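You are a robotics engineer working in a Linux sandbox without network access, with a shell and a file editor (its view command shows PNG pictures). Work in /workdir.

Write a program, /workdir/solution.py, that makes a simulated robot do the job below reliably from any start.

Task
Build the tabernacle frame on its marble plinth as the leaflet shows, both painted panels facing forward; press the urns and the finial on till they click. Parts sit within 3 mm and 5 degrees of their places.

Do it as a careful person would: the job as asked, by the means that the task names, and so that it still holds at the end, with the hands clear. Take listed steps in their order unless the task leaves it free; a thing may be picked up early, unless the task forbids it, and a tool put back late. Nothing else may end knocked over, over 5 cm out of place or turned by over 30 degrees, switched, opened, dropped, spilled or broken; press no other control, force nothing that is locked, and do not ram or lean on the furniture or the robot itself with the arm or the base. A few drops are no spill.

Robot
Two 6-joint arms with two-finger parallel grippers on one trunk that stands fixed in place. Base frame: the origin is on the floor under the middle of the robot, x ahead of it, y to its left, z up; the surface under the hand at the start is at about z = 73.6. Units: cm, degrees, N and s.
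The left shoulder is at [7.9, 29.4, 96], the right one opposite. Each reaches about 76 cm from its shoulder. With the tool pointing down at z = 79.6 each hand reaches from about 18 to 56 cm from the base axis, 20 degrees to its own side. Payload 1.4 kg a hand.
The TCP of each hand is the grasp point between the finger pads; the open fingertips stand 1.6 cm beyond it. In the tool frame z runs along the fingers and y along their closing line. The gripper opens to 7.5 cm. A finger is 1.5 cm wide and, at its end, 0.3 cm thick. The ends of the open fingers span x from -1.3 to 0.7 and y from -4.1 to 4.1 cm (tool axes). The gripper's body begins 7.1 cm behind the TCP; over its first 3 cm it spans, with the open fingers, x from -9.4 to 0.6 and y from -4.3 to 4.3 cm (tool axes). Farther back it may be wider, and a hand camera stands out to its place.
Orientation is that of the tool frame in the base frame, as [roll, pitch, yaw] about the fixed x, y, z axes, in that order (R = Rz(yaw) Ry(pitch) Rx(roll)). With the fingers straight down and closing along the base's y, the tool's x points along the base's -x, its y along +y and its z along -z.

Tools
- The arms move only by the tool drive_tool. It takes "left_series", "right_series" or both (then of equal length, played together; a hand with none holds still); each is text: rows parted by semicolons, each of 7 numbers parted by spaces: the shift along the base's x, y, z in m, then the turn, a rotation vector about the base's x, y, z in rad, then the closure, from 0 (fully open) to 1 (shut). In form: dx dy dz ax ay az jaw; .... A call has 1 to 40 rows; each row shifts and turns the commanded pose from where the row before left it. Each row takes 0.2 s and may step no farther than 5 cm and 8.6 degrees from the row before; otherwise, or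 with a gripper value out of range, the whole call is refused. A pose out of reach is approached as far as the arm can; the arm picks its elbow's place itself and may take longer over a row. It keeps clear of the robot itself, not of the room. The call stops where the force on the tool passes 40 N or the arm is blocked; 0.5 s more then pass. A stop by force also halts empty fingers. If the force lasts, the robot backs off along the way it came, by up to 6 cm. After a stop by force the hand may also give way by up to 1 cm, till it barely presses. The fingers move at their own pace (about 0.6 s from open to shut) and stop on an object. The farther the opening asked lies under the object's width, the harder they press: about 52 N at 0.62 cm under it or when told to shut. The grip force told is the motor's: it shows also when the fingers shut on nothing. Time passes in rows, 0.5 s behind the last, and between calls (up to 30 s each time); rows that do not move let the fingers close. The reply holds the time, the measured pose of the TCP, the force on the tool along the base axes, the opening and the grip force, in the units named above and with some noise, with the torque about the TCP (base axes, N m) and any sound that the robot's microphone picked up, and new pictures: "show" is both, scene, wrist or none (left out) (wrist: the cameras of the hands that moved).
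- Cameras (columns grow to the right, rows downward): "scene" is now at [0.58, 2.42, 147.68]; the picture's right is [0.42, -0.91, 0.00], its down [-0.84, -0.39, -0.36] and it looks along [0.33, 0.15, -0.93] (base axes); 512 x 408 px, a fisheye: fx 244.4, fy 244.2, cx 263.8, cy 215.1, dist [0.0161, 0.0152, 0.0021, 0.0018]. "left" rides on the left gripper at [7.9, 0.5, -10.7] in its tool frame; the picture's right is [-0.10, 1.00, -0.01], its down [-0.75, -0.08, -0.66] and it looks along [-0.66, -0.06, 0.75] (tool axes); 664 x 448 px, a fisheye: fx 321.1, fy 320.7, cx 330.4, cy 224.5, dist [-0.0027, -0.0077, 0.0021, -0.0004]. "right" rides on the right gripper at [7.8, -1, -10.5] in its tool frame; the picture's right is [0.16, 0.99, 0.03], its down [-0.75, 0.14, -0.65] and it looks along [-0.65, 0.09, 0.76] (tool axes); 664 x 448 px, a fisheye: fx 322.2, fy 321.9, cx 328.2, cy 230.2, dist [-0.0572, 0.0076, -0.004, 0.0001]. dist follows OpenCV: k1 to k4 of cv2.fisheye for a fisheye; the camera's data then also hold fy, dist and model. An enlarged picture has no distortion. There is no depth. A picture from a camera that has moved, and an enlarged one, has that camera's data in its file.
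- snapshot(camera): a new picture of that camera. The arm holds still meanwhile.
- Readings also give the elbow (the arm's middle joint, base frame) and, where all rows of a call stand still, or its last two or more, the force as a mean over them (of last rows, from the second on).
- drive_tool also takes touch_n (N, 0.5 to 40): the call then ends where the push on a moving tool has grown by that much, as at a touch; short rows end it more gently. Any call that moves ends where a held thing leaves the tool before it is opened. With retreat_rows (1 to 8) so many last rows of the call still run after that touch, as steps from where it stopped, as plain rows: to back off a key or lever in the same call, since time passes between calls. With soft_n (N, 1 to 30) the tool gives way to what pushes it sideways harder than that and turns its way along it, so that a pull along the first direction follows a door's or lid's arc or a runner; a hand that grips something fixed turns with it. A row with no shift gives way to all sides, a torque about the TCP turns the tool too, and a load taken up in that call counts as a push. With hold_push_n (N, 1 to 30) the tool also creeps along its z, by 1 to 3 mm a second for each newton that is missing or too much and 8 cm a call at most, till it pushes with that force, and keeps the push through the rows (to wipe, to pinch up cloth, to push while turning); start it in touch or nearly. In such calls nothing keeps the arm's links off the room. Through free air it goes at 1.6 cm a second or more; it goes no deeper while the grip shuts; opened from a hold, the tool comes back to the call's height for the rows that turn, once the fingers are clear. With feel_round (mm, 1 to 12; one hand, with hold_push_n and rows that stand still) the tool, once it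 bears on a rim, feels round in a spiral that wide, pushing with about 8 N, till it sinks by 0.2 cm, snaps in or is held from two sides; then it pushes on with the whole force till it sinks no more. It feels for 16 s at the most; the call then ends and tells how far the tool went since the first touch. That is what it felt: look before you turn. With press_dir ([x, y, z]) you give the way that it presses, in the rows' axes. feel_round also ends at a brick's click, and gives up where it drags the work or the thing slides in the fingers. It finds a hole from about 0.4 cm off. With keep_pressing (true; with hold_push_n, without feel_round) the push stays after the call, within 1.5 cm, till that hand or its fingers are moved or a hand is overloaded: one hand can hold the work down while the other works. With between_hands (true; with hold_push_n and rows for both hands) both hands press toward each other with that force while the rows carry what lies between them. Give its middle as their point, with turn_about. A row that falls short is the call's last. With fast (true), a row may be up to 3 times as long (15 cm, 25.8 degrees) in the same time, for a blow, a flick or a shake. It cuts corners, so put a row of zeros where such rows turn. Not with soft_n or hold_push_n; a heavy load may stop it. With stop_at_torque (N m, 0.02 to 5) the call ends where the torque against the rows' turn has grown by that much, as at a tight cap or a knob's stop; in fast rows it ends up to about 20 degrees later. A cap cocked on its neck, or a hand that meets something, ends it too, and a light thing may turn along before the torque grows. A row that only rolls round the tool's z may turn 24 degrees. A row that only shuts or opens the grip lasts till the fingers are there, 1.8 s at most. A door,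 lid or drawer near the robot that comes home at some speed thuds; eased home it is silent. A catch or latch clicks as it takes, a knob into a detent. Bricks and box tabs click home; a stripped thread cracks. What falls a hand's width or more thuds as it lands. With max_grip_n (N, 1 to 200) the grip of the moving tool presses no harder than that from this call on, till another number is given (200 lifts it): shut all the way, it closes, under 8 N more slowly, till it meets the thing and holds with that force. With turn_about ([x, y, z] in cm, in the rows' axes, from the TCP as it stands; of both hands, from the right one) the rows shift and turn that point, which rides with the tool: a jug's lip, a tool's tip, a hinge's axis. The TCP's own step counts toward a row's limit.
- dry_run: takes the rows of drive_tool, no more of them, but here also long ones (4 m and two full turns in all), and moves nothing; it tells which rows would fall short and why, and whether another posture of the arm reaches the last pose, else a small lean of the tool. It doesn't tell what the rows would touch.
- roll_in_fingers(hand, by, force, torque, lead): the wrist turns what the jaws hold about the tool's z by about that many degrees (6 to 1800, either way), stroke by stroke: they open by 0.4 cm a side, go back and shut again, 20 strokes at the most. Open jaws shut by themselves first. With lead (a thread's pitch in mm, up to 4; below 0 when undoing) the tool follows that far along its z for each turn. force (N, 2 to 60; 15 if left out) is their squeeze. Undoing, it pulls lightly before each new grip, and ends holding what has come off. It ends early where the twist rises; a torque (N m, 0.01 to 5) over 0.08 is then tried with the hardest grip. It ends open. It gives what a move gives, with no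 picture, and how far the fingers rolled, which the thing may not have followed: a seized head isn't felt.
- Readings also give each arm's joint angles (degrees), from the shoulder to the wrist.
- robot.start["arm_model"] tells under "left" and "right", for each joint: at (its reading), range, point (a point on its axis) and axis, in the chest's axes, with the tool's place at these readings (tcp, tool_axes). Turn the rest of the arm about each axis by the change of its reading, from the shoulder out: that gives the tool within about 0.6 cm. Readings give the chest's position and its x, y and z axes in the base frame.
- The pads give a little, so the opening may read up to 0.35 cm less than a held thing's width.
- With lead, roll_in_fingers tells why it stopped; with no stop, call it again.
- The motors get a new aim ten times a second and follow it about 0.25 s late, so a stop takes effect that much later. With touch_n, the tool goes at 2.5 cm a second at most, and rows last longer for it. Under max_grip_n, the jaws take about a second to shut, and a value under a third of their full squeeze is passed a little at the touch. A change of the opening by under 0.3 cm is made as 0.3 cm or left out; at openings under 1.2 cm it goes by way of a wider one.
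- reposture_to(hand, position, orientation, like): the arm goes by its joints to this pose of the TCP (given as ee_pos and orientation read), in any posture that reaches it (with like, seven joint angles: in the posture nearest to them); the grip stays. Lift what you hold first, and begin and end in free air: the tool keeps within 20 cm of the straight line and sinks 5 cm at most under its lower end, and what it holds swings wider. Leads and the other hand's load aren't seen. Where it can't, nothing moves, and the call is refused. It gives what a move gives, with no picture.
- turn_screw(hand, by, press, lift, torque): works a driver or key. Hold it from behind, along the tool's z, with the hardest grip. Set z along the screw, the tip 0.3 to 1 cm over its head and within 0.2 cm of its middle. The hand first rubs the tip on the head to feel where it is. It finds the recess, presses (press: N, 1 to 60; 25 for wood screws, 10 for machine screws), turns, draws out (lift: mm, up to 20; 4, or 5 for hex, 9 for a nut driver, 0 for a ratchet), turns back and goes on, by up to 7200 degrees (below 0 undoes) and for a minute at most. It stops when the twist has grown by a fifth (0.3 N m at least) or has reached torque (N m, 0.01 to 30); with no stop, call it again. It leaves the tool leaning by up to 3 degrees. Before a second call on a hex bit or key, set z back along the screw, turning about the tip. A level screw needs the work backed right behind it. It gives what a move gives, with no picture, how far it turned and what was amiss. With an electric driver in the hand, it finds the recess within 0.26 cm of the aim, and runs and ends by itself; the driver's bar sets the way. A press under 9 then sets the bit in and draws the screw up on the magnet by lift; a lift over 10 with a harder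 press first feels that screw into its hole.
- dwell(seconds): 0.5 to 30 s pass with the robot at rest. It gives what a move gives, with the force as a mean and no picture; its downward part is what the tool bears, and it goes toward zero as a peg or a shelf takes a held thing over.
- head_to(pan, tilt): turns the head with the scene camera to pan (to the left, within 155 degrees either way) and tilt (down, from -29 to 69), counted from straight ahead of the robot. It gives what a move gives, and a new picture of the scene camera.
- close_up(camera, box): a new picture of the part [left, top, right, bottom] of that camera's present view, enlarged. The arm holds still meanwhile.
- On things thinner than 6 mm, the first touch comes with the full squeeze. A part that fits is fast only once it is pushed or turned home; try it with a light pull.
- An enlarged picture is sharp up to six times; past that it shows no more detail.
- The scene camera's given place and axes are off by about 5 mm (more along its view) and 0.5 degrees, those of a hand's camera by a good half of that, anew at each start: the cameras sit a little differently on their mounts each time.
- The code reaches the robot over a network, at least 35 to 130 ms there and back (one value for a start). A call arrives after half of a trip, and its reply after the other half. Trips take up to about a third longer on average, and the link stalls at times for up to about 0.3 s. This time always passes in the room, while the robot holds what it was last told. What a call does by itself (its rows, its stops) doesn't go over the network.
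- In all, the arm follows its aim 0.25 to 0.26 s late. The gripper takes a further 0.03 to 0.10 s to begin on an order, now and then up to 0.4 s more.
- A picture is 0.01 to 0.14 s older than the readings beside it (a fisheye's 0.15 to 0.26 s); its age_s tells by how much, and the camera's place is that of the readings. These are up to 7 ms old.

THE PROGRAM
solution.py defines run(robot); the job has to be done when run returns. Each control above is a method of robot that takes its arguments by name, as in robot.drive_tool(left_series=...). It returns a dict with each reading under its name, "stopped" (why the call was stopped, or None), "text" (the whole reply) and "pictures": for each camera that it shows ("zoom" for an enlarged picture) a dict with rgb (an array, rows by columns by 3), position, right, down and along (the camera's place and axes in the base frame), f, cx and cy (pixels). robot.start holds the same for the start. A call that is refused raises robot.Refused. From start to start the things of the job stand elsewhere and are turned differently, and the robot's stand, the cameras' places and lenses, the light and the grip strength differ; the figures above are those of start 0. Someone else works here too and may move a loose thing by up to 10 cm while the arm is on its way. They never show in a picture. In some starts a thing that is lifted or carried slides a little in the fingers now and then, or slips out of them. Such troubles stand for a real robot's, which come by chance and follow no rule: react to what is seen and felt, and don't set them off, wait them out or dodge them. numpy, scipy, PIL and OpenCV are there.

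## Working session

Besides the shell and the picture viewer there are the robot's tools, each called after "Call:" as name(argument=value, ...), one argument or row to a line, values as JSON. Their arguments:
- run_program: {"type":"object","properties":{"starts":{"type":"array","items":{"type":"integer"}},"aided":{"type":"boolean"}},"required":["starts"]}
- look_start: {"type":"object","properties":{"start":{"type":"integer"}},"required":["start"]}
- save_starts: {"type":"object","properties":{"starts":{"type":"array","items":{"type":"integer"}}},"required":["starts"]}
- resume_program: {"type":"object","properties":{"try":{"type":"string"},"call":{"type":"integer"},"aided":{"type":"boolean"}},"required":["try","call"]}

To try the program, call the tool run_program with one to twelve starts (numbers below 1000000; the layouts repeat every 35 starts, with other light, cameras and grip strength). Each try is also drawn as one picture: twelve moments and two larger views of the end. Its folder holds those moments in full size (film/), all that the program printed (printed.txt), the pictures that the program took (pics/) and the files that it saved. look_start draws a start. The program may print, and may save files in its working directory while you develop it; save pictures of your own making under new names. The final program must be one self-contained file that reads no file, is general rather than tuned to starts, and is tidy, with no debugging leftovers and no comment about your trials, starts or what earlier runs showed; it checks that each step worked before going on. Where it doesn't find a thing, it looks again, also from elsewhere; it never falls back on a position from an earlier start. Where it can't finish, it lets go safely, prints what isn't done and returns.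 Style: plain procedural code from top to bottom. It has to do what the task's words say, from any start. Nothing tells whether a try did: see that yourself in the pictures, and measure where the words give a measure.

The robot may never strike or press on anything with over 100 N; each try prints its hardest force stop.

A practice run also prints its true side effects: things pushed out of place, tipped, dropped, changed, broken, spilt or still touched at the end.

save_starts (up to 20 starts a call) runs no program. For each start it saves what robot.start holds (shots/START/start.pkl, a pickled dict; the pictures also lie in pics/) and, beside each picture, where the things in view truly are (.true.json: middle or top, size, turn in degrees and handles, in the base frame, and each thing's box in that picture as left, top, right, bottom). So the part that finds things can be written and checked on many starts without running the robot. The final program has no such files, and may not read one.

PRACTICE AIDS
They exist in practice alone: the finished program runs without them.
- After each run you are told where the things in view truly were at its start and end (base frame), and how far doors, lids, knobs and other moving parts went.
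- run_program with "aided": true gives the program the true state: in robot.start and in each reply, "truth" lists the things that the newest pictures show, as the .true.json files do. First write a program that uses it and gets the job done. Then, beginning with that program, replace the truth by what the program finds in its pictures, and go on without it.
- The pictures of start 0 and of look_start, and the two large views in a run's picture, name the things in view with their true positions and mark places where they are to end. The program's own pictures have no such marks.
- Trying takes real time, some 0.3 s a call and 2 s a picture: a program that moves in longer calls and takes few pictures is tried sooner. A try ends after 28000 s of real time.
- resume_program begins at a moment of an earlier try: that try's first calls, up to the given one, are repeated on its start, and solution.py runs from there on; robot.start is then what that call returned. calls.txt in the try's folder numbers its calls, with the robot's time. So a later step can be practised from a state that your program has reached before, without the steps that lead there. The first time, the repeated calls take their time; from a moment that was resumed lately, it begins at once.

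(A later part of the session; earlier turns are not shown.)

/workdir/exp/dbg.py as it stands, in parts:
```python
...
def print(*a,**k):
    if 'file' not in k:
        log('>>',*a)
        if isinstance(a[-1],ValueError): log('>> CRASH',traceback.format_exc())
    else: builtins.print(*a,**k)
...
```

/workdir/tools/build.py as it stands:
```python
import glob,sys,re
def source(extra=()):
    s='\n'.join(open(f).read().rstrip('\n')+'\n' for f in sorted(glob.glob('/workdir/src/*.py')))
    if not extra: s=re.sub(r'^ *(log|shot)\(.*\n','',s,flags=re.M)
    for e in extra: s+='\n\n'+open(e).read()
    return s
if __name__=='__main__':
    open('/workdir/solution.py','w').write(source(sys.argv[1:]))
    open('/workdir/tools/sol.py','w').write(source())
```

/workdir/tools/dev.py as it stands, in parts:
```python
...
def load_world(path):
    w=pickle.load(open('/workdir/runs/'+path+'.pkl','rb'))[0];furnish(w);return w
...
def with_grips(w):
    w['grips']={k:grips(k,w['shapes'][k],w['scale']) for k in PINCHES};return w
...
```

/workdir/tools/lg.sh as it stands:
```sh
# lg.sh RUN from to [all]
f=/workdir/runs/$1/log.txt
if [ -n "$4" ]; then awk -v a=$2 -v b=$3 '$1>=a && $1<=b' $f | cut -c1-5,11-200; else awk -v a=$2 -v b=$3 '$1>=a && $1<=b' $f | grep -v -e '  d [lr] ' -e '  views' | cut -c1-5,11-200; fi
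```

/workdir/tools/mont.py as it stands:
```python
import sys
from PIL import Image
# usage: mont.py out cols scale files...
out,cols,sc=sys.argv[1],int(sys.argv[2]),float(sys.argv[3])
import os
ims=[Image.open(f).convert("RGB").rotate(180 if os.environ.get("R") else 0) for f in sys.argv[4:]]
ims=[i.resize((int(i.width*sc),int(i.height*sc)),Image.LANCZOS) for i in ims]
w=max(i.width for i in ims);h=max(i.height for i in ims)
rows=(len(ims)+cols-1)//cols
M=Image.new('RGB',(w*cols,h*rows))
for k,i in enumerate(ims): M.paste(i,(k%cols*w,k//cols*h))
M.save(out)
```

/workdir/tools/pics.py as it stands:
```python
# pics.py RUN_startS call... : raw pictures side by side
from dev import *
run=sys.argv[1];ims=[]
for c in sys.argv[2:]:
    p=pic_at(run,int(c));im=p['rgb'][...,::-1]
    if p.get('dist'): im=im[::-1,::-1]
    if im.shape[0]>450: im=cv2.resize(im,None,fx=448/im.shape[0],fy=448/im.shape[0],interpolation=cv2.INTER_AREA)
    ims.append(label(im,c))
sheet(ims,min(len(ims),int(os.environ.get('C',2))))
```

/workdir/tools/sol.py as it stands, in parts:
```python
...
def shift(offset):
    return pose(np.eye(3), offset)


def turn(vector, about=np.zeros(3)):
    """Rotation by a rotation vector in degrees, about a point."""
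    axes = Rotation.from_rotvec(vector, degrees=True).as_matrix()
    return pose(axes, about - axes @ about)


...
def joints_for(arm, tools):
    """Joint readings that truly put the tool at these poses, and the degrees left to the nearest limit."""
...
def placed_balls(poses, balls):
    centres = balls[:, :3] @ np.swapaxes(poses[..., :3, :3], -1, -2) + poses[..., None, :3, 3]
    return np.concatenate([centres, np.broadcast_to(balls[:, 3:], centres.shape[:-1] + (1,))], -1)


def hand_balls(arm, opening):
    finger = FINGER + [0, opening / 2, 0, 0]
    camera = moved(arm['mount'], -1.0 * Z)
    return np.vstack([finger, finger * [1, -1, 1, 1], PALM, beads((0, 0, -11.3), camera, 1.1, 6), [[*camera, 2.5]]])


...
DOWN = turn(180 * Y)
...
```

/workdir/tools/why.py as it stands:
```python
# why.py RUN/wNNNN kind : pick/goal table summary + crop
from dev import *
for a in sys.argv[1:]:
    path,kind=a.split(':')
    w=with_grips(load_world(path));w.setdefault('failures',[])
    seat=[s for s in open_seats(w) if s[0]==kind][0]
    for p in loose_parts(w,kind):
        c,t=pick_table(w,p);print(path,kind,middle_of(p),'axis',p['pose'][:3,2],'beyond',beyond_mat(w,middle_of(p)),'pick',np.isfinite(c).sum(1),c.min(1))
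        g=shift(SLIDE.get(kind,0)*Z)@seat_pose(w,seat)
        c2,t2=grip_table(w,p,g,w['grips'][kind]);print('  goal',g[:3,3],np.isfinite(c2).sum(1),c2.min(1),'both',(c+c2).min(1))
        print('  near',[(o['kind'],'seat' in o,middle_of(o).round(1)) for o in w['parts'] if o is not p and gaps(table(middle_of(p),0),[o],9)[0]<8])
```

```bash
cd /workdir/tools && python why.py 032_start44/w0542:pediment; python why2.py 032_start44/w0542:pediment:0; python pics.py 032_start44 448 460
```

```text
032_start44/w0542 pediment [77.91 41.65 75.72] axis [-0.  0.  1.] beyond [-20.58  -5.61] pick [0 0] [inf inf]
  goal [44.31  8.62 93.94] [68 44] [1.05 1.4 ] both [inf inf]
  near []
[[ 0.77 -0.64 -0.   77.91]
 [ 0.64  0.77  0.   41.65]
 [-0.   -0.    1.   73.61]
 [ 0.    0.    0.    1.  ]] [array([ 6.  , 29.99, 95.98]), array([  6.  , -30.01,  95.98])] [array([ 1.52,  0.07, -0.91,  0.02, -0.96, -0.18]), array([ 0.89, -0.01, -0.84,  0.06, -0.6 , -0.05])] [[-148.  -88.    2.  -88.    2. -118.]
 [ 173.  118.  175.   88.  178.  118.]]
left op 2.8 108 108 0 0 0
left op 3.6 504 118 0 0 0
right op 2.8 108 108 0 0 0
right op 3.6 504 116 0 0 0
left op 2.8 324 324 0 0 0
left op 3.6 1512 354 0 0 0
right op 2.8 324 324 0 0 0
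right op 3.6 1512 348 0 0 0
```

View /workdir/v/a.png

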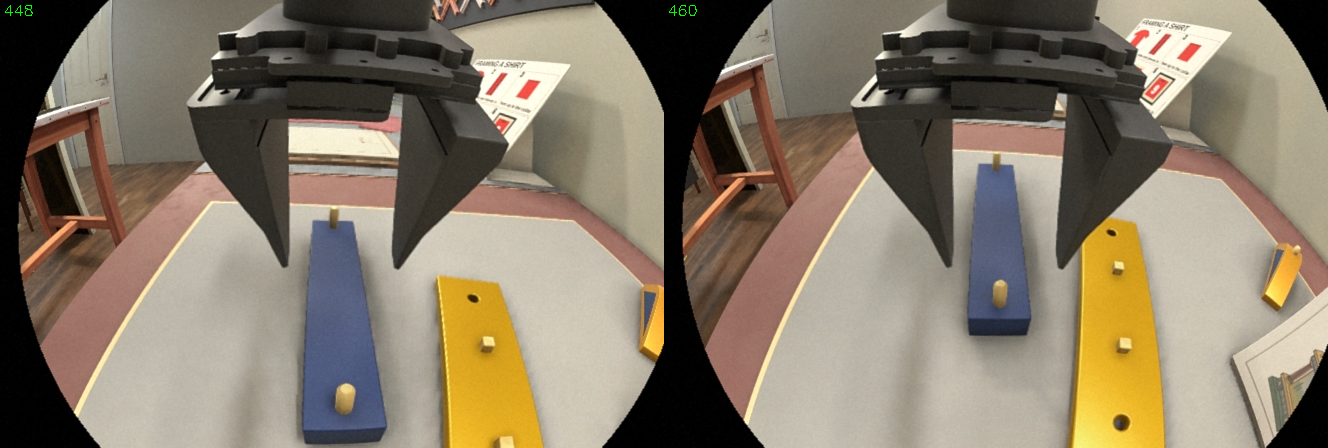

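```bash
cd /workdir/tools && cat > t.py <<'EOF'
from dev import *
w=with_grips(load_world('032_start44/w0542'));a=w['arms'][0]
print(a['links'],a['tip'],a['crook'],a['errors'][6:16],w['mat']['pose'][2,3])
z0=w['mat']['pose'][2,3]
for h in (.7,1.9,3.9):
  for pitch in (20,30,40,50,60,70,80):
    best_=None
    for r in np.arange(55,80,.25):
        t=shift([a['foot'][0]+1.5+r,30,z0+h])@turn(-pitch*Y)@DOWN
        q,room=joints_for(a,t)
        if room>0: best_=r,q
    b=placed_balls(t,hand_balls(a,4))
    print(h,pitch,best_[0],best_[1].round(),'low %.2f'%((b[:,2]-b[:,3]).min()-z0))
EOF
python t.py
```

```text
[np.float64(1.9994499243541954), np.float64(26.4039277381226), np.float64(25.22210340158013), np.float64(7.399500685727376)] [ 4.4  -0.   16.64] 13.748981511890236 [ 0.7   0.15  0.42  3.09  2.6   2.35  0.39  0.01  0.45 -0.71] 73.60737849338011
0.7 20 57.25 [-1. 80. 27. 50. 87. -2.] low -1.05
0.7 30 61.5 [-1. 81. 26. 39. 87. -2.] low -1.00
0.7 40 65.5 [-1. 84. 24. 28. 87. -2.] low -0.90
0.7 50 69.0 [-1. 87. 23. 16. 87. -2.] low -0.99
0.7 60 71.75 [-1. 90. 25.  1. 87. -2.] low -3.57
0.7 70 73.75 [ -1.  94.  25. -13.  87.  -2.] low -6.10
0.7 80 74.75 [ -1.  98.  26. -28.  87.  -2.] low -8.49
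1.9 20 57.25 [-1. 79. 25. 52. 87. -2.] low 0.15
1.9 30 61.5 [-1. 81. 24. 41. 87. -2.] low 0.20
1.9 40 65.5 [-1. 83. 23. 30. 87. -2.] low 0.30
1.9 50 69.0 [-1. 86. 24. 16. 87. -2.] low 0.21
1.9 60 71.75 [-1. 88. 27.  2. 87. -2.] low -2.37
1.9 70 74.0 [ -1.  93.  24. -11.  87.  -2.] low -4.90
1.9 80 75.0 [ -1.  96.  26. -26.  87.  -2.] low -7.29
3.9 20 57.0 [-1. 77. 26. 54. 87. -2.] low 2.15
3.9 30 61.25 [-1. 78. 26. 42. 87. -2.] low 2.20
3.9 40 65.25 [-1. 79. 27. 30. 87. -2.] low 2.30
3.9 50 69.0 [-1. 84. 24. 19. 87. -2.] low 2.21
3.9 60 72.0 [-1. 87. 24.  5. 87. -2.] low -0.37
3.9 70 74.25 [-1. 91. 24. -8. 87. -2.] low -2.90
3.9 80 75.5 [ -1.  95.  24. -23.  87.  -2.] low -5.29
```

```bash
cd /workdir/tools && bash lg.sh 032_start17 143 190; cd ../runs/032_start17; python ../../tools/mont.py ../../v/a.png 3 0.7 o0156_pedestal.jpg o0160_pedestal.jpg o0164_pedestal.jpg o0173_pedestal.jpg o0175_pedestal.jpg o0188_after.jpg 2>&1 | tail -1; ls o01[5-8]*
```

```text
 145    look right [35. 64. 44. 76. 82. 97.] m0.84 d0.44 a0.10
 146     seen [0.85 0.66 0.28 0.51] [0.01 0.01 0.02] [ 0.02  0.05 -0.04] 2
 146  dump pedestal
 146  == pedestal 33 right True w0.8 tilt 40 40
 149    look right [  24.   75.   32.   65.  130. -110.] m0.88 d1.10 a0.13
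 154    look right [  22.   75.   41.   54.  130. -113.] m0.91 d0.70 a0.04
 160    look right [  21.   73.   37.   60.  129. -114.] m0.86 d0.94 a0.14
 160    held pedestal m0.65 [-0.67 -0.07 -0.56] [  0.05 -12.57   0.02] w 0.64
 162    look right [  43.   48.   91.   27.  142. -114.] m0.85 d0.04 a0.16
 162    held pedestal m0.69 [-0. -0.  0.] [ 0. -0. -0.] w 0.64
 164    look right [  44.   50.   90.   28.  143. -111.] m0.85 d0.05 a0.13
 164    held pedestal m0.64 [ 0.   -0.01  0.01] [-0.07 -0.22 -0.12] w 0.64
 166    look right [  45.   51.   89.   29.  143. -110.] m0.86 d0.02 a0.13
 166    held pedestal m0.76 [ 0.  0. -0.] [-0.  0.  0.] w 0.64
 166      hov [ 0. -0.  0.] [-0.12  0.07  0.08] [ 0.2  0.1 -0.3] sight -49
 168    look right [  45.   51.   90.   27.  143. -111.] m0.86 d0.04 a0.14
 168    held pedestal m0.76 [-0.  0.  0.] [-0.  0. -0.] w 0.64
 168      hov [ 0. -0.  0.] [ 0.05 -0.04  0.1 ] [-0.  -0.1  0.2] sight -49
 169      low 0.39 [0.13 0.16 0.88] [ 0.3 -0.6  0.2] [1. 0. 1.]
 170      wig      [0.25 0.17 0.88] [ 0.1 -1.2  0.2] [-0.  1.  1.]
 173    look right [  45.   52.   89.   29.  143. -110.] m0.85 d0.07 a0.14
 173    held pedestal m0.61 [-0.76  0.04 -0.08] [-0.12 -1.57 -0.27] w 0.64
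 173      hov [-0.1   0.11  0.  ] [-0.68  0.3  -0.49] [ 0.4  1.4 -0.3] sight -49
 175    look right [  44.   51.   90.   27.  143. -111.] m0.85 d0.03 a0.13
 175    held pedestal m0.63 [ 0. -0. -0.] [-0.1  -0.33 -0.13] w 0.64
 175      hov [-0.1   0.11  0.  ] [-0.19  0.03 -0.22] [0.4 1.  0. ] sight -49
 177    look right [  44.   51.   90.   26.  144. -112.] m0.84 d0.06 a0.14
 177    held pedestal m0.71 [-0.  0.  0.] [-0. -0.  0.] w 0.64
 177      hov [-0.1   0.11  0.  ] [-0.12  0.01 -0.08] [0.4 0.4 0.2] sight -49
 179    look right [  44.   51.   90.   27.  144. -111.] m0.85 d0.05 a0.13
 179    held pedestal m0.70 [-0. -0. -0.] [ 0. -0. -0.] w 0.64
 179      hov [-0.1   0.11  0.  ] [-0.07 -0.09 -0.08] [ 0.1  0.2 -0.3] sight -49
 180      low 0.39 [-0.02  0.11  0.52] [ 0.3 -0.1 -0.3] [ 0. -0.  1.]
 181      low -0.28 [0.15 0.15 0.38] [ 0.3 -0.8 -0.5] [-0. -0.  2.]
 182      wig      [0.23 0.13 0.35] [-0.1 -1.5 -0.3] [0. 0. 0.]
 183      low -0.40 [0.24 0.11 0.35] [-0.1 -1.5 -0.3] [ 0. -0.  1.]
 184      wig      [0.31 0.22 0.35] [ 0.2 -1.8 -0.3] [-0. -1.  2.]
 188    look right [  49.   51.   90.   31.  147. -105.] m0.85 d0.04 a0.19
 188     seen [ 0.04 -0.01 -0.   -0.09] [-0.03 -0.01 -0.  ] [ 0.1  -0.3  -0.07] 1
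 188  >> Setback: the pedestal has fallen off
FileNotFoundError: [Errno 2] No such file or directory: 'o0156_pedestal.jpg'
o0160_pedestal.jpg
o0162_pedestal.jpg
o0164_pedestal.jpg
o0166_pedestal.jpg
o0168_pedestal.jpg
o0173_pedestal.jpg
o0175_pedestal.jpg
o0177_pedestal.jpg
o0179_pedestal.jpg
o0188_after.jpg
```

```bash
cd /workdir/runs/032_start17; python ../../tools/mont.py ../../v/a.png 2 1 o0160_pedestal.jpg o0168_pedestal.jpg o0173_pedestal.jpg o0188_after.jpg 2>&1 | tail -1; cd /workdir/tools; cat > tr.py <<'EOF'
# tr.py RUN_startS name a b : truth of a thing at each look, with the believed pose of the held part
from dev import *
run,name,a,b=sys.argv[1:5]
for f in sorted(glob.glob('/workdir/runs/%s/k*.pkl'%run)):
    c=int(f[-8:-4])
    if int(a)<=c<=int(b):
        w,t,_=pickle.load(open(f,'rb'))
        print(c,[(x['centre'],x['yaw'],x['tilt']) for x in t or [] if name in x['name']])
EOF
python tr.py 032_start17 pedestal 146 190
```

```text
149 [([43.1, 5.4, 79.3], -63.0, 0), ([64.5, -22.9, 77.4], 85.0, 0)]
154 [([43.1, 5.4, 79.3], -63.0, 0), ([64.5, -22.9, 77.4], 85.0, 0)]
160 [([43.1, 5.4, 79.3], -63.0, 0), ([64.8, -22.8, 81.2], 84.0, 1)]
162 [([43.1, 5.4, 79.3], -63.0, 0), ([51.2, -9.2, 83.6], 102.0, 12)]
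164 [([43.1, 5.4, 79.3], -63.0, 0), ([50.7, -9.1, 82.6], 101.0, 13)]
166 [([43.1, 5.4, 79.3], -63.0, 0), ([50.4, -8.6, 81.8], 101.0, 13)]
168 [([43.1, 5.4, 79.3], -63.0, 0), ([50.6, -8.7, 81.9], 101.0, 13)]
173 [([43.1, 5.4, 79.3], -63.0, 0), ([50.3, -8.5, 81.8], 101.0, 13)]
175 [([43.1, 5.4, 79.3], -63.0, 0), ([50.8, -8.8, 82.1], 101.0, 14)]
177 [([43.1, 5.4, 79.3], -63.0, 0), ([50.9, -8.8, 82.3], 101.0, 14)]
179 [([43.1, 5.4, 79.3], -63.0, 0), ([50.9, -8.9, 82.3], 101.0, 14)]
188 [([43.1, 5.4, 79.3], -63.0, 0), ([52.5, -8.9, 79.8], 95.0, 21)]
```

View /workdir/v/a.png

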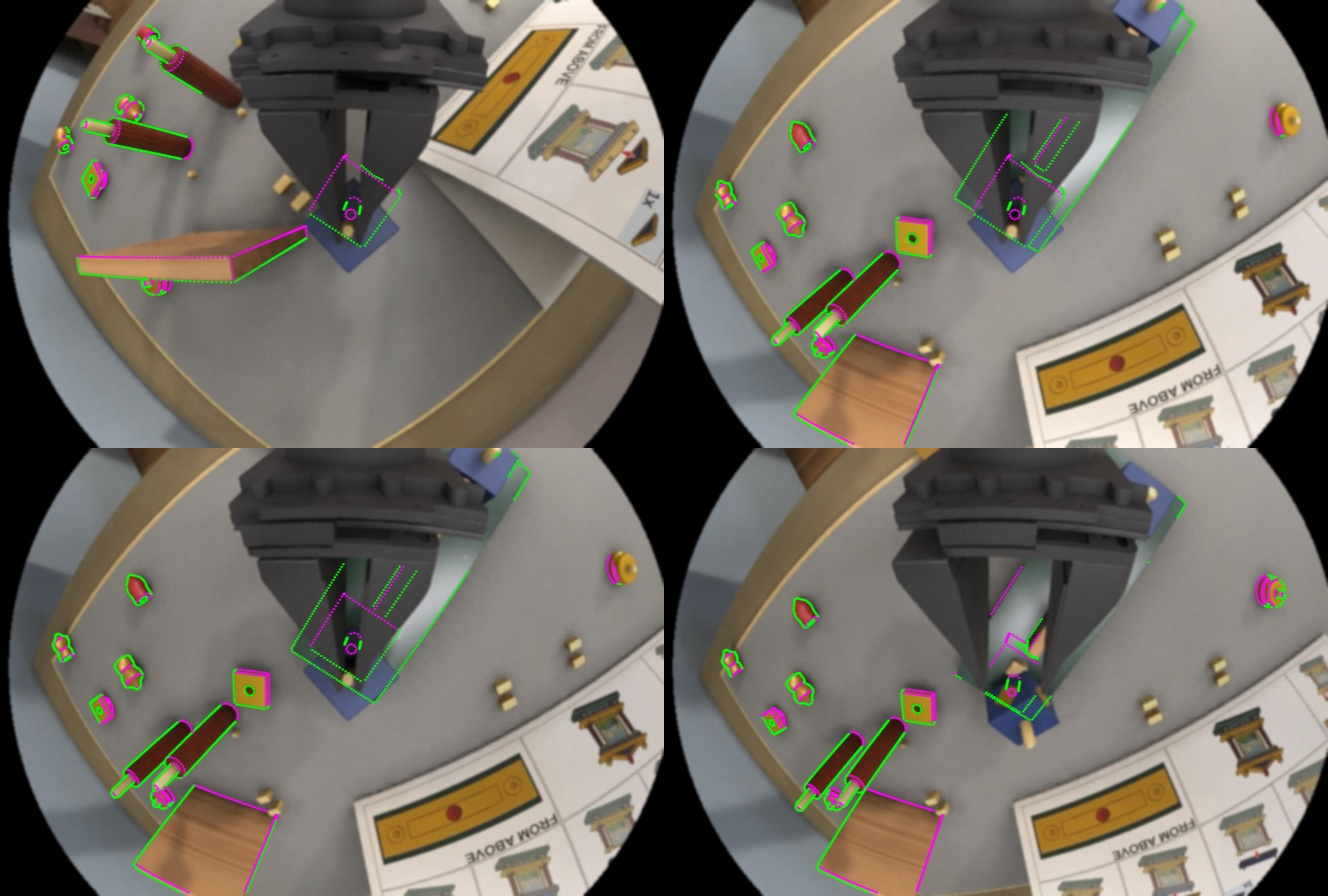

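```bash
cd /workdir && cat src/40_fit.py src/50_find.py
```

```text
# ---------------------------------------------------------------- fitting poses to edges

def among(item, items):
    return any(item is other for other in items)


def without(items, *dropped):
    return [item for item in items if not among(item, dropped)]


def freedom(members, centre, shifts, turns, axes=np.eye(3)):
    """Things and cameras that may move as one, by about so many cm along and degrees about the axes."""
    basis = np.zeros((6, 6))
    basis[:3, :3], basis[3:, 3:] = axes * shifts, axes * np.radians(turns)
    return {'members': members, 'centre': np.array(centre), 'basis': basis}


def edge_matches(view, thing, things, spread):
    """For each contour point: how its edge moves with it in pixels per cm, the miss in pixels, and a weight."""
    points, tangents, weights, ways_out = seen_contour(view, thing, things)
    if len(points) < 5:
        return None
    pixels, normals = pixel_normals(view, points, tangents)
    rates = dot(project(view, points[:, None] + 0.01 * np.eye(3)) - pixels[:, None], normals[:, None]) / 0.01
    blur = np.maximum(spread * length(rates), 0.7)
    offsets, strengths = edge_candidates(view, pixels, normals, min(int(3 * np.median(blur)) + 1, 90))
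    likely = strengths / (strengths + 0.06) * np.exp(-0.5 * (offsets / blur[:, None]) ** 2)
    top = np.arange(len(points)), likely.argmax(1)
    close = (strengths[top] > 0) & (np.abs(offsets[top]) < 0.8 + 0.05 * length(rates))
    trust = weights * likely[top] / (likely.sum(1) + 0.15) / (0.25 + (0.02 * length(rates)) ** 2 + 0.05 * blur ** 2)
    return {'points': points, 'rates': rates, 'misses': offsets[top], 'trust': trust / 10,
            'shown': weights.sum(), 'matched': weights @ close}


def fit(views, targets, things, freedoms, spreads):
    """Move the freedoms' members till the targets' contours lie on the views' edges; gives the covariance."""
    amounts = np.zeros(6 * len(freedoms))
    for spread in spreads:
        normal, pull = np.eye(len(amounts)), -amounts
        for view, thing in itertools.product(views, targets):
            found = edge_matches(view, thing, things, spread)
            if found is not None:
                slopes = np.zeros((len(found['points']), len(amounts)))
                for k, free in enumerate(freedoms):
                    sense = among(thing, free['members']) - among(view['camera'], free['members'])
                    if sense:
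                        levers = np.cross(found['points'] - free['centre'], found['rates'])
                        slopes[:, 6 * k:6 * k + 6] = sense * np.hstack([found['rates'], levers]) @ free['basis']
                normal = normal + slopes.T @ (slopes * found['trust'][:, None])
                pull = pull + slopes.T @ (found['trust'] * found['misses'])
        steps = np.linalg.solve(normal, pull)
        amounts = amounts + steps
        for free, step in zip(freedoms, steps.reshape(-1, 6)):
            twist = free['basis'] @ step
            for member in free['members']:
                member['pose'] = shift(twist[:3]) @ turn(np.degrees(twist[3:]), free['centre']) @ member['pose']
            free['centre'] = free['centre'] + twist[:3]
    return inverse(normal)


def agreement(views, targets, things):
    """The share of the targets' visible contour that lies on edges, and the number of visible samples."""
    found = [edge_matches(view, thing, things, 0.04) for view in views for thing in targets]
    shown = sum(f['shown'] for f in found if f)
    return sum(f['matched'] for f in found if f) / max(shown, 1), shown


def swing_into_line(view, targets, things, degrees):
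    """Turn a view's camera by up to so many degrees, till the contours roughly cover the edges."""
    found = group_contour(view, targets, things)
    camera, start, tried = view['camera'], view['camera']['pose'], []
    for roll in 1.5 * np.arange(-(degrees // 1.5), degrees // 1.5 + 1):
        camera['pose'] = start @ turn(roll * Z)
        score, offset = best_shift(view, found, 2, np.radians(degrees) * view['focal'][0])
        right, down = np.degrees(offset / view['focal'])
        tried.append((score, camera['pose'] @ turn([down, -right, 0])))
    camera['pose'] = best(tried)[1]


def group_contour(view, group, things):
    return [np.concatenate(column) for column in zip(*(seen_contour(view, thing, things) for thing in group))]


def slide_into_line(view, group, others, reach, yaws):
    """Slide things on their level, by up to so many cm, till their contours roughly cover the edges."""
    middle, tried = middle_of(group[0]), []
    pixels = reach * view['focal'][0] / length(middle - eye_of(view))
    for yaw in yaws:
        trial = [dict(thing, pose=turn(yaw * Z, middle) @ thing['pose']) for thing in group]
        score, offset = best_shift(view, group_contour(view, trial, others + trial), int(pixels / 16) + 1, pixels)
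        place = on_level(view, project(view, middle) + offset, middle[2])
        tried.append((score, shift(place - middle) @ turn(yaw * Z, middle)))
    for thing in group:
        thing['pose'] = best(tried)[1] @ thing['pose']

# ---------------------------------------------------------------- finding things

HUES = {GOLD: (76, 32), BLUE: (250, 28), RED: (30, 22), MARBLE: (186, 30), SKY: (220, 50)}
GOOD_MATCH = 0.5


def fit_border(view, ridges, at, scale, reach):
    """The mat's pose in which the middle of its border runs along the brightest ridges within reach."""
    corners = rectangle(*(MAT_SIZE - MAT_BORDER) * scale, 0)
    line = np.vstack([table(spaced(a, b, 1), np.cross(unit(b - a), Z)) for a, b in zip(corners, np.roll(corners, -1, 0))])
    pixels = project(view, moved(at, line[:, None, :3] + np.arange(-reach, reach, 0.05)[:, None] * line[:, None, 3:]))
    crests = ndimage.gaussian_filter(sample(ridges, pixels), (1, 4)).argmax(1)
    sights = sight_lines(view, pixels[np.arange(len(line)), crests])

    def misses(change):
        to_mat = inverse(at @ shift(change[:3]) @ turn(change[3:]))
        eye, ways = moved(to_mat, eye_of(view)), sights @ to_mat[:3, :3].T
        return dot(eye - ways * eye[2] / ways[:, 2:] - line[:, :3], line[:, 3:])

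    change = least_squares(misses, np.zeros(6), loss='cauchy', f_scale=reach / 10).x
    return at @ shift(change[:3]) @ turn(change[3:])


def find_mat(world, view, level):
    """Find the mat by its pale border, taking it to lie at that height, and the table's end on its right."""
    ridges = np.minimum(cv2.morphologyEx(view['tones'] @ np.float32([1.5, 0, 1]), cv2.MORPH_TOPHAT, np.ones((15, 15))), 0.15)
    step = 0.3
    lines = np.arange(-85, 85, step), np.arange(-55, 55, step)
    grid = np.dstack(np.meshgrid(*lines, [0]))
    tried = []
    for yaw in np.arange(-115, -65, 0.7):
        frame = shift([52, 0, level]) @ turn(yaw * Z)
        seen = sample(ridges, project(view, moved(frame, grid)))
        sums = [seen.sum(k) for k in range(2)]
        sums = [row - np.convolve(row, np.ones(15) / 15, 'same') for row in sums]
        for scale in np.arange(0.86, 1.1, 0.0025):
            apart = np.round((MAT_SIZE - MAT_BORDER) * scale / step).astype(int)
            pairs = [np.sqrt(np.maximum(row[n:], 0) * np.maximum(row[:-n], 0)) for row, n in zip(sums, apart)]
            middle = [line[pair.argmax()] + n * step / 2 for line, pair, n in zip(lines, pairs, apart)]
            tried.append((sum(map(np.max, pairs)), scale, frame @ shift([*middle, 0])))
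    _, world['scale'], at = best(tried)
    mat = world['mat'] = {'pose': at, 'shape': shape(mat_pieces()[0], world['scale'])}
    for reach in (2.5, 1):
        mat['pose'] = fit_border(view, ridges, mat['pose'], world['scale'], reach)
    fit([view], [mat], [], [freedom([mat], at[:3, 3], 1, [0.5, 0.5, 1])], (0.1, 0.1, 0.07, 0.05))
    levelling = turn(np.degrees(np.cross(mat['pose'][:3, 2], Z)), eye_of(view))
    for item in (mat, view['camera']):
        item['pose'] = levelling @ item['pose']
    across = MAT_SIZE[0] / 2 + np.arange(1, 30, 0.5)
    strip = np.dstack(np.meshgrid(across, np.arange(-22, 22), [-MAT_THICKNESS])) * world['scale']
    hues = np.median(sample(view['tones'], project(view, moved(mat['pose'], strip))), 0)[:, 1:]
    world['wall'] = across[np.append(length(hues[:-1] - hues[0]) > 0.1, True).argmax()]
    furnish(world)
    return agreement([view], [mat], world['fixtures'])[0] > 0.4


def paint_maps(world, view):
    """For each paint, how much each pixel looks like it; the mat's grey is the reference."""
    if 'paints' not in view:
        pixels = np.dstack(np.meshgrid(*(np.arange(1.5, n, 4) for n in view['size'])))
        points = on_level(view, pixels, world['mat']['pose'][2, 3])
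        outside, hues = beyond_mat(world, points).max(-1), sample(view['tones'], pixels)[..., 1:]

        def bare(where):
            some = slice(None, None, where.sum() // 2000 + 1)
            return hues[where][some][visible(view, points[where][some], blockers(world))]

        on_mat, on_table = bare(outside < -2), bare((outside > -0.5) & (outside < 3))
        if len(on_mat) > 100:
            view['camera']['grey'][:] = np.median(on_mat, 0)
        grey = view['camera']['grey']
        off_mat = cv2.resize(outside.astype(np.float32), view['size']) > -1
        maps = []
        for direction, width in map(np.radians, HUES.values()):
            axes = np.float32([[np.cos(direction), np.sin(direction)], [-np.sin(direction), np.cos(direction)]])
            along, across = np.moveaxis((view['tones'][..., 1:] - grey) @ axes.T, -1, 0)
            table_tint = np.percentile((on_table - grey) @ axes[0], 90) if len(on_table) > 50 else 0.3 * axes[0, 1]
            least = np.where(off_mat, np.float32(np.clip(table_tint + 0.04, 0.05, 0.42)), np.float32(0.05))
            maps.append(np.clip((along - least) / 0.08, 0, 1)
                        * np.clip((along * float(np.tan(width)) - np.abs(across)) / 0.05 + 0.5, 0, 1))
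        view['paints'] = maps
    return view['paints']


def painted(maps, pixels, paints):
    """The maps' values at the pixels, each in its own paint."""
    values = np.zeros(pixels.shape[:-1], np.float32)
    for paint in set(paints):
        values[..., paints == paint] = sample(maps[paint], pixels[..., paints == paint, :])
    return values


def main_paint(form):
    return int(form['skin'][0, 6])


def fringe(view, points, ways_out):
    """Points just outside an outline."""
    apart = 0.15 + 3 * length(points - eye_of(view)) / view['focal'][0]
    return (points + apart[:, None] * ways_out)[length(ways_out) > 0.5]


def likeness(world, views, thing, others):
    """From 0 to 1: how well the views bear out a thing's pose, by its edges and paints."""
    things, inside, around = others + [thing], [], []
    for view in views:
        maps = paint_maps(world, view)
        points, paints = seen_skin(view, thing, things)
        inside.append(painted(maps, project(view, points), paints))
        points, _, _, ways_out = seen_contour(view, thing, things)
        beside = on_level(view, project(view, fringe(view, points, ways_out)), world['mat']['pose'][2, 3] + 0.05)
        around.append(sample(maps[main_paint(thing['shape'])], project(view, beside[visible(view, beside, things)])))
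    inside, around = np.concatenate(inside), np.concatenate(around)
    matched, shown = agreement(views, [thing], things)
    filled, spilt = (inside.sum() + 0.5) / (len(inside) + 1), around.sum() / (len(around) + 5)
    return matched * shown / (shown + 3) * np.sqrt(filled) * (1 - spilt)


def blobs(world, view):
    """Patches of paint that the known things leave unexplained, and maps that count for and against each paint."""
    maps, step, known = paint_maps(world, view), 3, world['parts'] + world['fixtures']
    some = np.max([m[1::step, 1::step] for m in maps], 0) > 0.5
    pixels = np.argwhere(some)[:, ::-1] * step + 1
    points = on_level(view, pixels, world['mat']['pose'][2, 3] - MAT_THICKNESS)
    explained = np.zeros(some.shape, np.uint8)
    explained[some] = ~in_frame(view, pixels) | hidden(eye_of(view), points, known, view['balls'])
    explained = cv2.dilate(explained, np.ones((3, 3)))
    some[some] = beyond_mat(world, points).max(1) < 10
    some = ndimage.binary_fill_holes(ndimage.binary_opening(some & (explained == 0), np.ones((2, 2))))
    labels, count = ndimage.label(some)
    cells = np.argwhere(some)
    patches = [cells[labels[some] == k + 1, ::-1] * step - 0.5 for k in range(count)]
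    weight = 1 - cv2.resize(explained.astype(np.float32), view['size'])
    return patches, [(2 * m - 1) * weight for m in maps]


def on_edge(world, place):
    return -0.6 < beyond_mat(world, place).max() < 1.8


def stances(world, kind, rests, place):
    """For each way of resting at a place, the orientations through a full turn."""
    form, mat = world['shapes'][kind], world['mat']['pose']
    side = beyond_mat(world, place).argmax()
    outward = mat[:3, side] * np.sign((place - mat[:3, 3]) @ mat[:3, side])
    for rest, tilt in itertools.product(rests, (0, 15, 30) if on_edge(world, place) else (0,)):
        folds = FOLDS[kind] if abs(turn(rest)[2, 2]) > 0.99 else 1
        radius = length(moved(turn(rest), form['corners'] - form['middle'])[:, :2]).max()
        yaws = np.linspace(0, 360 / folds, int(8 * radius / folds) + 2, endpoint=False) if folds else [0]
        yield [(turn(tilt * np.cross(Z, outward)) @ turn(yaw * Z) @ turn(rest))[:3, :3] for yaw in yaws]


def resting_freedom(world, thing, doubt=1):
    middle, shifts, turns = middle_of(thing), [0.7, 0.7, 0.003], [0.01, 0.01, 12]
    if moved(thing['pose'], thing['shape']['corners'])[:, 2].min() > world['mat']['pose'][2, 3] + 0.8:
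        shifts, turns = [0.4, 0.4, 0.2], [3, 3, 8]
    elif on_edge(world, middle):
        shifts, turns = [0.7, 0.7, 0.1], [5, 5, 12]
    return freedom([thing], middle, doubt * np.array(shifts), doubt * np.array(turns))


def proposals(world, view, kind, rests, patch, votes):
    """The few poses in which a kind of part would best cover a patch."""
    form, level, centre = world['shapes'][kind], world['mat']['pose'][2, 3], patch.mean(0)
    shifts = (patch - centre)[np.random.default_rng(0).permutation(len(patch))[:700], None]
    open_view, found = dict(view, balls=np.zeros((0, 4))), []
    for turns in stances(world, kind, rests, on_level(view, centre, level + 0.8)):
        ring = []
        for axes in turns:
            height = level - ((form['corners'] - form['middle']) @ axes[2]).min()
            thing = {'shape': form, 'pose': pose(axes, on_level(view, centre, height) - axes @ form['middle'])}
            points, paints = seen_skin(open_view, thing, [])
            rims, _, _, ways_out = contour(thing, eye_of(view))
            beside = fringe(view, rims, ways_out)
            beside = beside[~hidden(eye_of(view), 2 * beside - eye_of(view), [thing], open_view['balls'])]
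            some = np.random.default_rng(0).permutation(len(points))[:60]
            scores = (painted(votes, project(view, points[some]) + shifts, paints[some]).sum(1) / max(len(some), 10)
                      - 0.6 * sample(votes[main_paint(form)], project(view, beside[::len(beside) // 40 + 1]) + shifts).mean(1))
            ring.append((scores.max(), axes, centre + shifts[scores.argmax(), 0], height))
        found += [entry for k, entry in enumerate(ring) if entry[0] >= max(ring[k - 1][0], ring[(k + 1) % len(ring)][0], 0.45)]
    for _, axes, pixel, height in sorted(found, key=lambda entry: -entry[0])[:2 + len(rests) + len(found) // 4]:
        thing = {'kind': kind, 'shape': form}
        for _ in range(2):
            thing['pose'] = settled(world, form, axes, on_level(view, pixel, height))
            height = middle_of(thing)[2]
        yield thing


def best_match(world, views, kinds, known, patch, votes, any_rest):
    """The part, of these kinds, that explains a patch of the first view best."""
    view, matches = views[0], [{'score': 0}]
    far = length(on_level(view, patch.mean(0), world['mat']['pose'][2, 3]) - eye_of(view))
    for kind in kinds:
        form = world['shapes'][kind]
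        area = (sample(votes[main_paint(form)], patch) > 0).sum() * (3 * far / view['focal'][0]) ** 2
        if area > 0.2 * form['size'].max() * min(form['size'][:2]):
            for thing in proposals(world, view, kind, RESTS[kind][:None if any_rest else 1], patch, votes):
                for reach in (6, 0.9) if main_paint(form) == MARBLE else (0.9,):
                    slide_into_line(view, [thing], known, reach, np.linspace(-1, 1, 7) * min(90 / form['size'].max(), 24))
                fit(views, [thing], known + [thing], [resting_freedom(world, thing)], (0.1, 0.3, 0.25, 0.15, 0.07, 0.04))
                matches.append(dict(thing, score=likeness(world, views, thing, known)))
    return max(matches, key=lambda match: match['score'])


def missing_kinds(world):
    return [kind for kind, count in COUNT.items() if sum(part['kind'] == kind for part in world['parts']) < count]


def find_parts(world, view):
    """Add to the world what the view shows of the missing parts, the surest and likeliest first."""
    any_rest = False
    while missing_kinds(world):
        count, (patches, votes) = len(world['parts']), blobs(world, view)
        matches = [best_match(world, [view], missing_kinds(world), blockers(world), patch, votes, any_rest)
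                   for patch in patches]
        matches = sorted((m for m in matches if m['score'] > GOOD_MATCH), key=lambda match: -match['score'])
        for match in matches:
            apart = gaps(table(middle_of(match), 0), world['parts'], 1)[0] > 0
            if apart and match['score'] > matches[0]['score'] - 0.2 and match['kind'] in missing_kinds(world):
                world['parts'].append(match)
        if len(world['parts']) == count:
            if any_rest:
                return
            any_rest = True
```

```bash
cd /workdir && cat src/30_camera.py
```

```text
# ---------------------------------------------------------------- pictures

# Brightness and two hues; the hues weigh more, as shadows leave them alone.
TONES = np.float32([[0.22, 0.22, 0.22], [1.0, -1.0, 0.0], [0.5, 0.5, -1.0]]).T


def camera_pose(picture):
    axes = np.stack([picture['right'], picture['down'], picture['along']], 1)
    return pose(Rotation.from_matrix(axes).as_matrix(), picture['position'])


def make_view(picture, camera, balls=np.zeros((0, 4))):
    """A picture made ready for fitting. The camera is a dict that holds its pose; the balls stand for the arms."""
    rgb = cv2.GaussianBlur(picture['rgb'].astype(np.float32), (0, 0), 0.8) + 30
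    return {'camera': camera, 'balls': balls, 'size': np.array(rgb.shape[1::-1]), 'dist': picture.get('dist'),
            'focal': np.array([picture['f'], picture.get('fy', picture['f'])]),
            'centre': np.array([picture['cx'], picture['cy']]) - 0.5, 'rgb': rgb, 'tones': np.log(rgb) @ TONES}


def mosaic(tiles, focal=950):
    """One picture from enlarged pictures that share their camera's axes."""
    corners = np.array([(np.outer((0, 1), t['rgb'].shape[1::-1]) - [t['cx'], t['cy']]) * focal / t['f'] for t in tiles])
    low = corners[:, 0].min(0)
    size = (corners[:, 1].max(0) - low).astype(int)
    total = np.zeros((size[1], size[0], 4), np.float32)
    for tile, corner in zip(tiles, corners[:, 0] - low):
        ratio = focal / tile['f']
        feather = np.outer(*(np.bartlett(n) for n in tile['rgb'].shape[:2]))[..., None]
        total += cv2.warpAffine(np.dstack([tile['rgb'] * feather, feather]).astype(np.float32),
                                np.c_[ratio * np.eye(2), corner + (ratio - 1) / 2], size)
    return dict(tiles[0], rgb=total[..., :3] / np.maximum(total[..., 3:], 1e-9), f=focal, cx=-low[0], cy=-low[1])


def eye_of(view):
    return view['camera']['pose'][:3, 3]


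def lens_stretch(view, off):
    return 1 + sum(k * np.minimum(off, 1.3) ** (2 * n + 2) for n, k in enumerate(view['dist']))


def project(view, points):
    local = moved(inverse(view['camera']['pose']), points)
    if view['dist'] is None:
        flat = local[..., :2] / np.maximum(local[..., 2:], 1e-3)
    else:
        off = np.arctan2(length(local[..., :2]), local[..., 2])
        flat = unit(local[..., :2]) * (off * lens_stretch(view, off))[..., None]
    return view['centre'] + view['focal'] * flat


def sight_lines(view, pixels):
    flat = (np.asarray(pixels) - view['centre']) / view['focal']
    if view['dist'] is not None:
        off = bent = length(flat)
        for _ in range(4):
            off = bent / lens_stretch(view, off)
        flat = unit(flat) * np.tan(np.minimum(off, 1.5))[..., None]
    return unit(flat @ view['camera']['pose'][:3, :2].T + view['camera']['pose'][:3, 2])


def on_level(view, pixels, z):
    """Where the sight lines through the pixels meet a height."""
    lines = sight_lines(view, pixels)
    return eye_of(view) + lines * (z - eye_of(view)[2]) / np.minimum(lines[..., 2:], -0.01)


def in_frame(view, pixels, border=3):
    inside = ((pixels > border) & (pixels < view['size'] - 1 - border)).all(-1)
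    if view['dist'] is not None:
        inside &= length((pixels - view['centre']) / view['focal']) < 0.98
    return inside


def sample(image, pixels):
    flat = pixels.reshape(-1, 2).astype(np.float32)
    padded = np.resize(flat, (len(flat) // 1024 + 1, 1024, 2)) if len(flat) else np.zeros((1, 1, 2), np.float32)
    values = cv2.remap(image, padded, None, cv2.INTER_LINEAR, borderMode=cv2.BORDER_REPLICATE)
    return values.reshape(-1, *image.shape[2:])[:len(flat)].reshape(pixels.shape[:-1] + image.shape[2:])


def hidden(eye, points, things, balls):
    """Which of the points have one of the things or balls between them and the eye."""
    far = length(points - eye)
    rays = (points - eye) / far[:, None]

    def shadowed(spheres):
        middles, radii = spheres[:, :3] - eye, spheres[:, 3]
        depth = rays @ middles.T
        return (dot(middles, middles) - depth ** 2 < radii ** 2) & (depth - radii < far[:, None]) & (depth > -radii)

    covered = shadowed(balls[length(balls[:, :3] - eye) > balls[:, 3] + 1.5] + [0, 0, 0, 0.2]).any(1)
    spheres = np.array([[*middle_of(thing), thing['shape']['radius']] for thing in things]).reshape(-1, 4)
    for thing, near in zip(things, shadowed(spheres).T):
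        near = np.flatnonzero(near & ~covered)
        if len(near):
            normals, offsets = thing['shape']['planes'][..., :3], thing['shape']['planes'][..., 3]
            outside = normals @ ((eye - thing['pose'][:3, 3]) @ thing['pose'][:3, :3]) + offsets
            rate = normals @ (rays[near] @ thing['pose'][:3, :3]).T + 1e-12
            meet = -outside[..., None] / rate
            enter = np.where(rate < 0, meet, 0.0).max(1)
            leave = np.where(rate > 0, meet, np.inf).min(1)
            covered[near] = (np.minimum(leave, far[near]) - enter > 0.08).any(0)
    return covered


def middle_of(thing):
    return moved(thing['pose'], thing['shape']['middle'])


def visible(view, points, things):
    """The numbers of those points that a view shows."""
    keep = np.flatnonzero(in_frame(view, project(view, points)))
    return keep[~hidden(eye_of(view), points[keep], things, view['balls'])] if len(keep) else keep


def contour(thing, eye):
    """Points, tangents and weights of the edges that a thing turns to an eye, and the way out of its outline."""
    eye = moved(inverse(thing['pose']), eye)
    point, tangent, first, second, bevel = np.split(thing['shape']['edges'], [3, 6, 9, 12], 1)
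    sight = unit(eye - point)
    facing = np.sort([dot(first, sight), dot(second, sight)], 0)
    between, across = unit(first + second), unit(np.cross(tangent, sight))
    outline = facing[0] < 0
    across = across * (np.sign(dot(across, between)) * outline)[:, None]
    point = point + bevel * np.where(outline[:, None], across, between)
    bend = dot(first, second)
    weight = np.where(outline | (bend > 0.999), 1.0, 0.3 * (bend < 0.75)) * (facing[1] > 0.12)
    in_shade = np.minimum(first @ thing['pose'][2, :3], second @ thing['pose'][2, :3]) < -0.9
    weight *= np.where((np.abs(facing[0]) < 0.06) | in_shade, 0.3, 1)
    points, tangents, weights, ways_out = [point], [tangent], [weight], [across]
    centre, radius, outward, upward = np.split(thing['shape']['flanks'], [3, 4, 5], 1)
    level = (eye - centre) * [1, 1, 0]
    cosine = (radius - upward * (eye - centre)[:, 2:] / outward) / length(level)[:, None]
    for side in (-1, 1):
        out = cosine * unit(level) + side * np.sqrt(np.maximum(1 - cosine ** 2, 0)) * np.cross(Z, unit(level))
        points.append(centre + radius * out)
        tangents.append(outward * Z - upward * out)
        weights.append(1.0 * (np.abs(cosine[:, 0]) < 0.9))
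        ways_out.append(outward * out + upward * Z)
    weights = np.concatenate(weights)
    shown, axes = np.flatnonzero(weights), thing['pose'][:3, :3]
    return (moved(thing['pose'], np.vstack(points)[shown]), np.vstack(tangents)[shown] @ axes.T, weights[shown],
            np.vstack(ways_out)[shown] @ axes.T)


def seen_contour(view, thing, things):
    found = contour(thing, eye_of(view))
    keep = visible(view, found[0], things)
    return [column[keep] for column in found]


def seen_skin(view, thing, things):
    """Points and paints of the surface that a view shows."""
    skin = thing['shape']['skin']
    points, normals = moved(thing['pose'], skin[:, :3]), skin[:, 3:6] @ thing['pose'][:3, :3].T
    facing = np.flatnonzero((dot(normals, unit(eye_of(view) - points)) > 0.3) & (skin[:, 6] != PLAIN))
    keep = facing[visible(view, points[facing], things)]
    return points[keep], skin[keep, 6].astype(int)


def pixel_normals(view, points, tangents):
    pixels = project(view, points)
    along = unit(project(view, points + 0.01 * tangents) - pixels)
    return pixels, along[:, ::-1] * [1, -1]


def edge_candidates(view, pixels, normals, reach, count=4):
    """Offsets along each normal at which the picture has an edge running the right way, and their strengths."""
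    steps = np.arange(-reach - 2, reach + 3)
    along = normals[:, ::-1] * [1, -1]
    line = pixels[:, None] + steps[:, None] * normals[:, None]
    before, on, after = (sample(view['rgb'], line + k * along[:, None]) for k in (-1.5, 0, 1.5))
    profile = (before + on + after) / 3
    slope = (profile[:, 2:] - profile[:, :-2]) / 2
    left, peak, right, sideways = (length(change / profile[:, 2:-2] @ TONES) for change in
                                   (slope[:, :-2], slope[:, 1:-1], slope[:, 2:], (after - before)[:, 2:-2] / 3))
    vertex = 0.5 * (right - left) / np.maximum(2 * peak - left - right, 1e-6)
    strength = np.where((np.abs(vertex) < 0.75) & (peak > 0.012) & (peak > 1.5 * sideways), peak, 0)
    strength[:, 1:][strength[:, :-1] > 0] = 0
    offset = steps[2:-2] + vertex * (strength > 0)
    top = np.argsort(-strength, 1)[:, :count]
    return np.take_along_axis(offset, top, 1), np.take_along_axis(strength, top, 1)


def edge_field(view, blur):
    """Edge directions as doubled angles, nearly independent of contrast."""
    fields = view.setdefault('fields', {})
    if blur not in fields:
        gx, gy = (cv2.Sobel(view['tones'], cv2.CV_32F, 1 - k, k, scale=1 / 8) for k in range(2))
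        xx, yy, xy = dot(gx, gx), dot(gy, gy), dot(gx, gy)
        fields[blur] = cv2.GaussianBlur(np.dstack([xx - yy, 2 * xy]) / (xx + yy + 0.03 ** 2)[..., None], (0, 0), blur)
    return fields[blur]


def best_shift(view, found, blur, reach):
    """How well a contour covers the edges when best shifted, by up to so many pixels, and that shift."""
    points, tangents, weights = (column[::len(column) // 300 + 1] for column in found[:3])
    pixels, normals = pixel_normals(view, points, tangents)
    doubled = np.stack([normals[:, 0] ** 2 - normals[:, 1] ** 2, 2 * normals[:, 0] * normals[:, 1]], 1)
    count = int(reach / blur) + 1
    shifts = blur * np.mgrid[-count:count + 1, -count:count + 1].reshape(2, -1).T
    scores = np.einsum('snk,nk->s', sample(edge_field(view, blur), pixels + shifts[:, None]), doubled * weights[:, None])
    scores = scores / (weights.sum() + 5) - 1e-4 * length(shifts)
    return scores.max(), shifts[scores.argmax()]


def best(entries):
    return max(entries, key=lambda entry: entry[0])
```

```bash
cd /workdir/tools; bash lg.sh 032_start15 655 682; python tr.py 032_start15 urn 655 700; cd ../runs/032_start15; ls o06[67]*;  python ../../tools/mont.py ../../v/a.png 2 1 o0667_urn.jpg o0669_urn.jpg ../032_start47/o0258_base.jpg ../032_start47/o0706_urn.jpg
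```

```text
 656  dump urn
 657  == urn 22 right True w2.3 tilt 26 60
 660    look right [  50.   15.  139.   18.  113. -104.] m0.96 d0.11 a0.10
 662    look right [  46.   25.  141.    5.  113. -109.] m0.98 d0.16 a0.16
 667    look right [  45.   18.  140.   13.  113. -110.] m0.88 d0.27 a0.42
 667    held urn m0.48 [-0.02  0.08  0.04] [-0.08 -0.23 -0.15] w 2.2
 669    look right [43. 29. 77. 11. 88. -1.] m0.93 d0.18 a0.26
 669    held urn m0.37 [-0.  0.  0.] [-0.  0. -0.] w 2.18
 670  >> Setback: the urn has turned in the fingers
 673    look right [43. 29. 71. 17. 88. -1.] m0.90 d0.10 a0.14
 673    held urn m0.29 [-0.51  0.06  0.66] [-0.06  1.11 -0.35] w 2.18
 675    look right [ 24.  39. 100.  49. 111. -64.] m0.84 d0.17 a0.22
 676    held urn m0.26 [ 0.19 -0.03 -0.14] [0.09 2.28 0.01] w 2.18
 682    look right [ 26.  37.  97.  55. 110. -63.] m0.85 d0.10 a0.11
660 [([35.8, -17.2, 75.9], -13.0, 86)]
662 [([35.8, -17.2, 75.9], -13.0, 86)]
667 [([35.5, -17.7, 79.0], -57.0, 86)]
669 [([50.2, 10.6, 100.9], -141.0, 17)]
673 [([50.2, 10.7, 103.5], -141.0, 16)]
675 [([41.7, -26.0, 80.1], -136.0, 86)]
682 [([40.6, -26.6, 75.8], -159.0, 86)]
694 [([40.6, -26.6, 75.8], -159.0, 86)]
697 [([40.6, -26.6, 75.8], -159.0, 86)]
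o0667_urn.jpg
o0669_urn.jpg
o0673_urn.jpg
o0676_urn.jpg
o0676_urn_s.jpg
```

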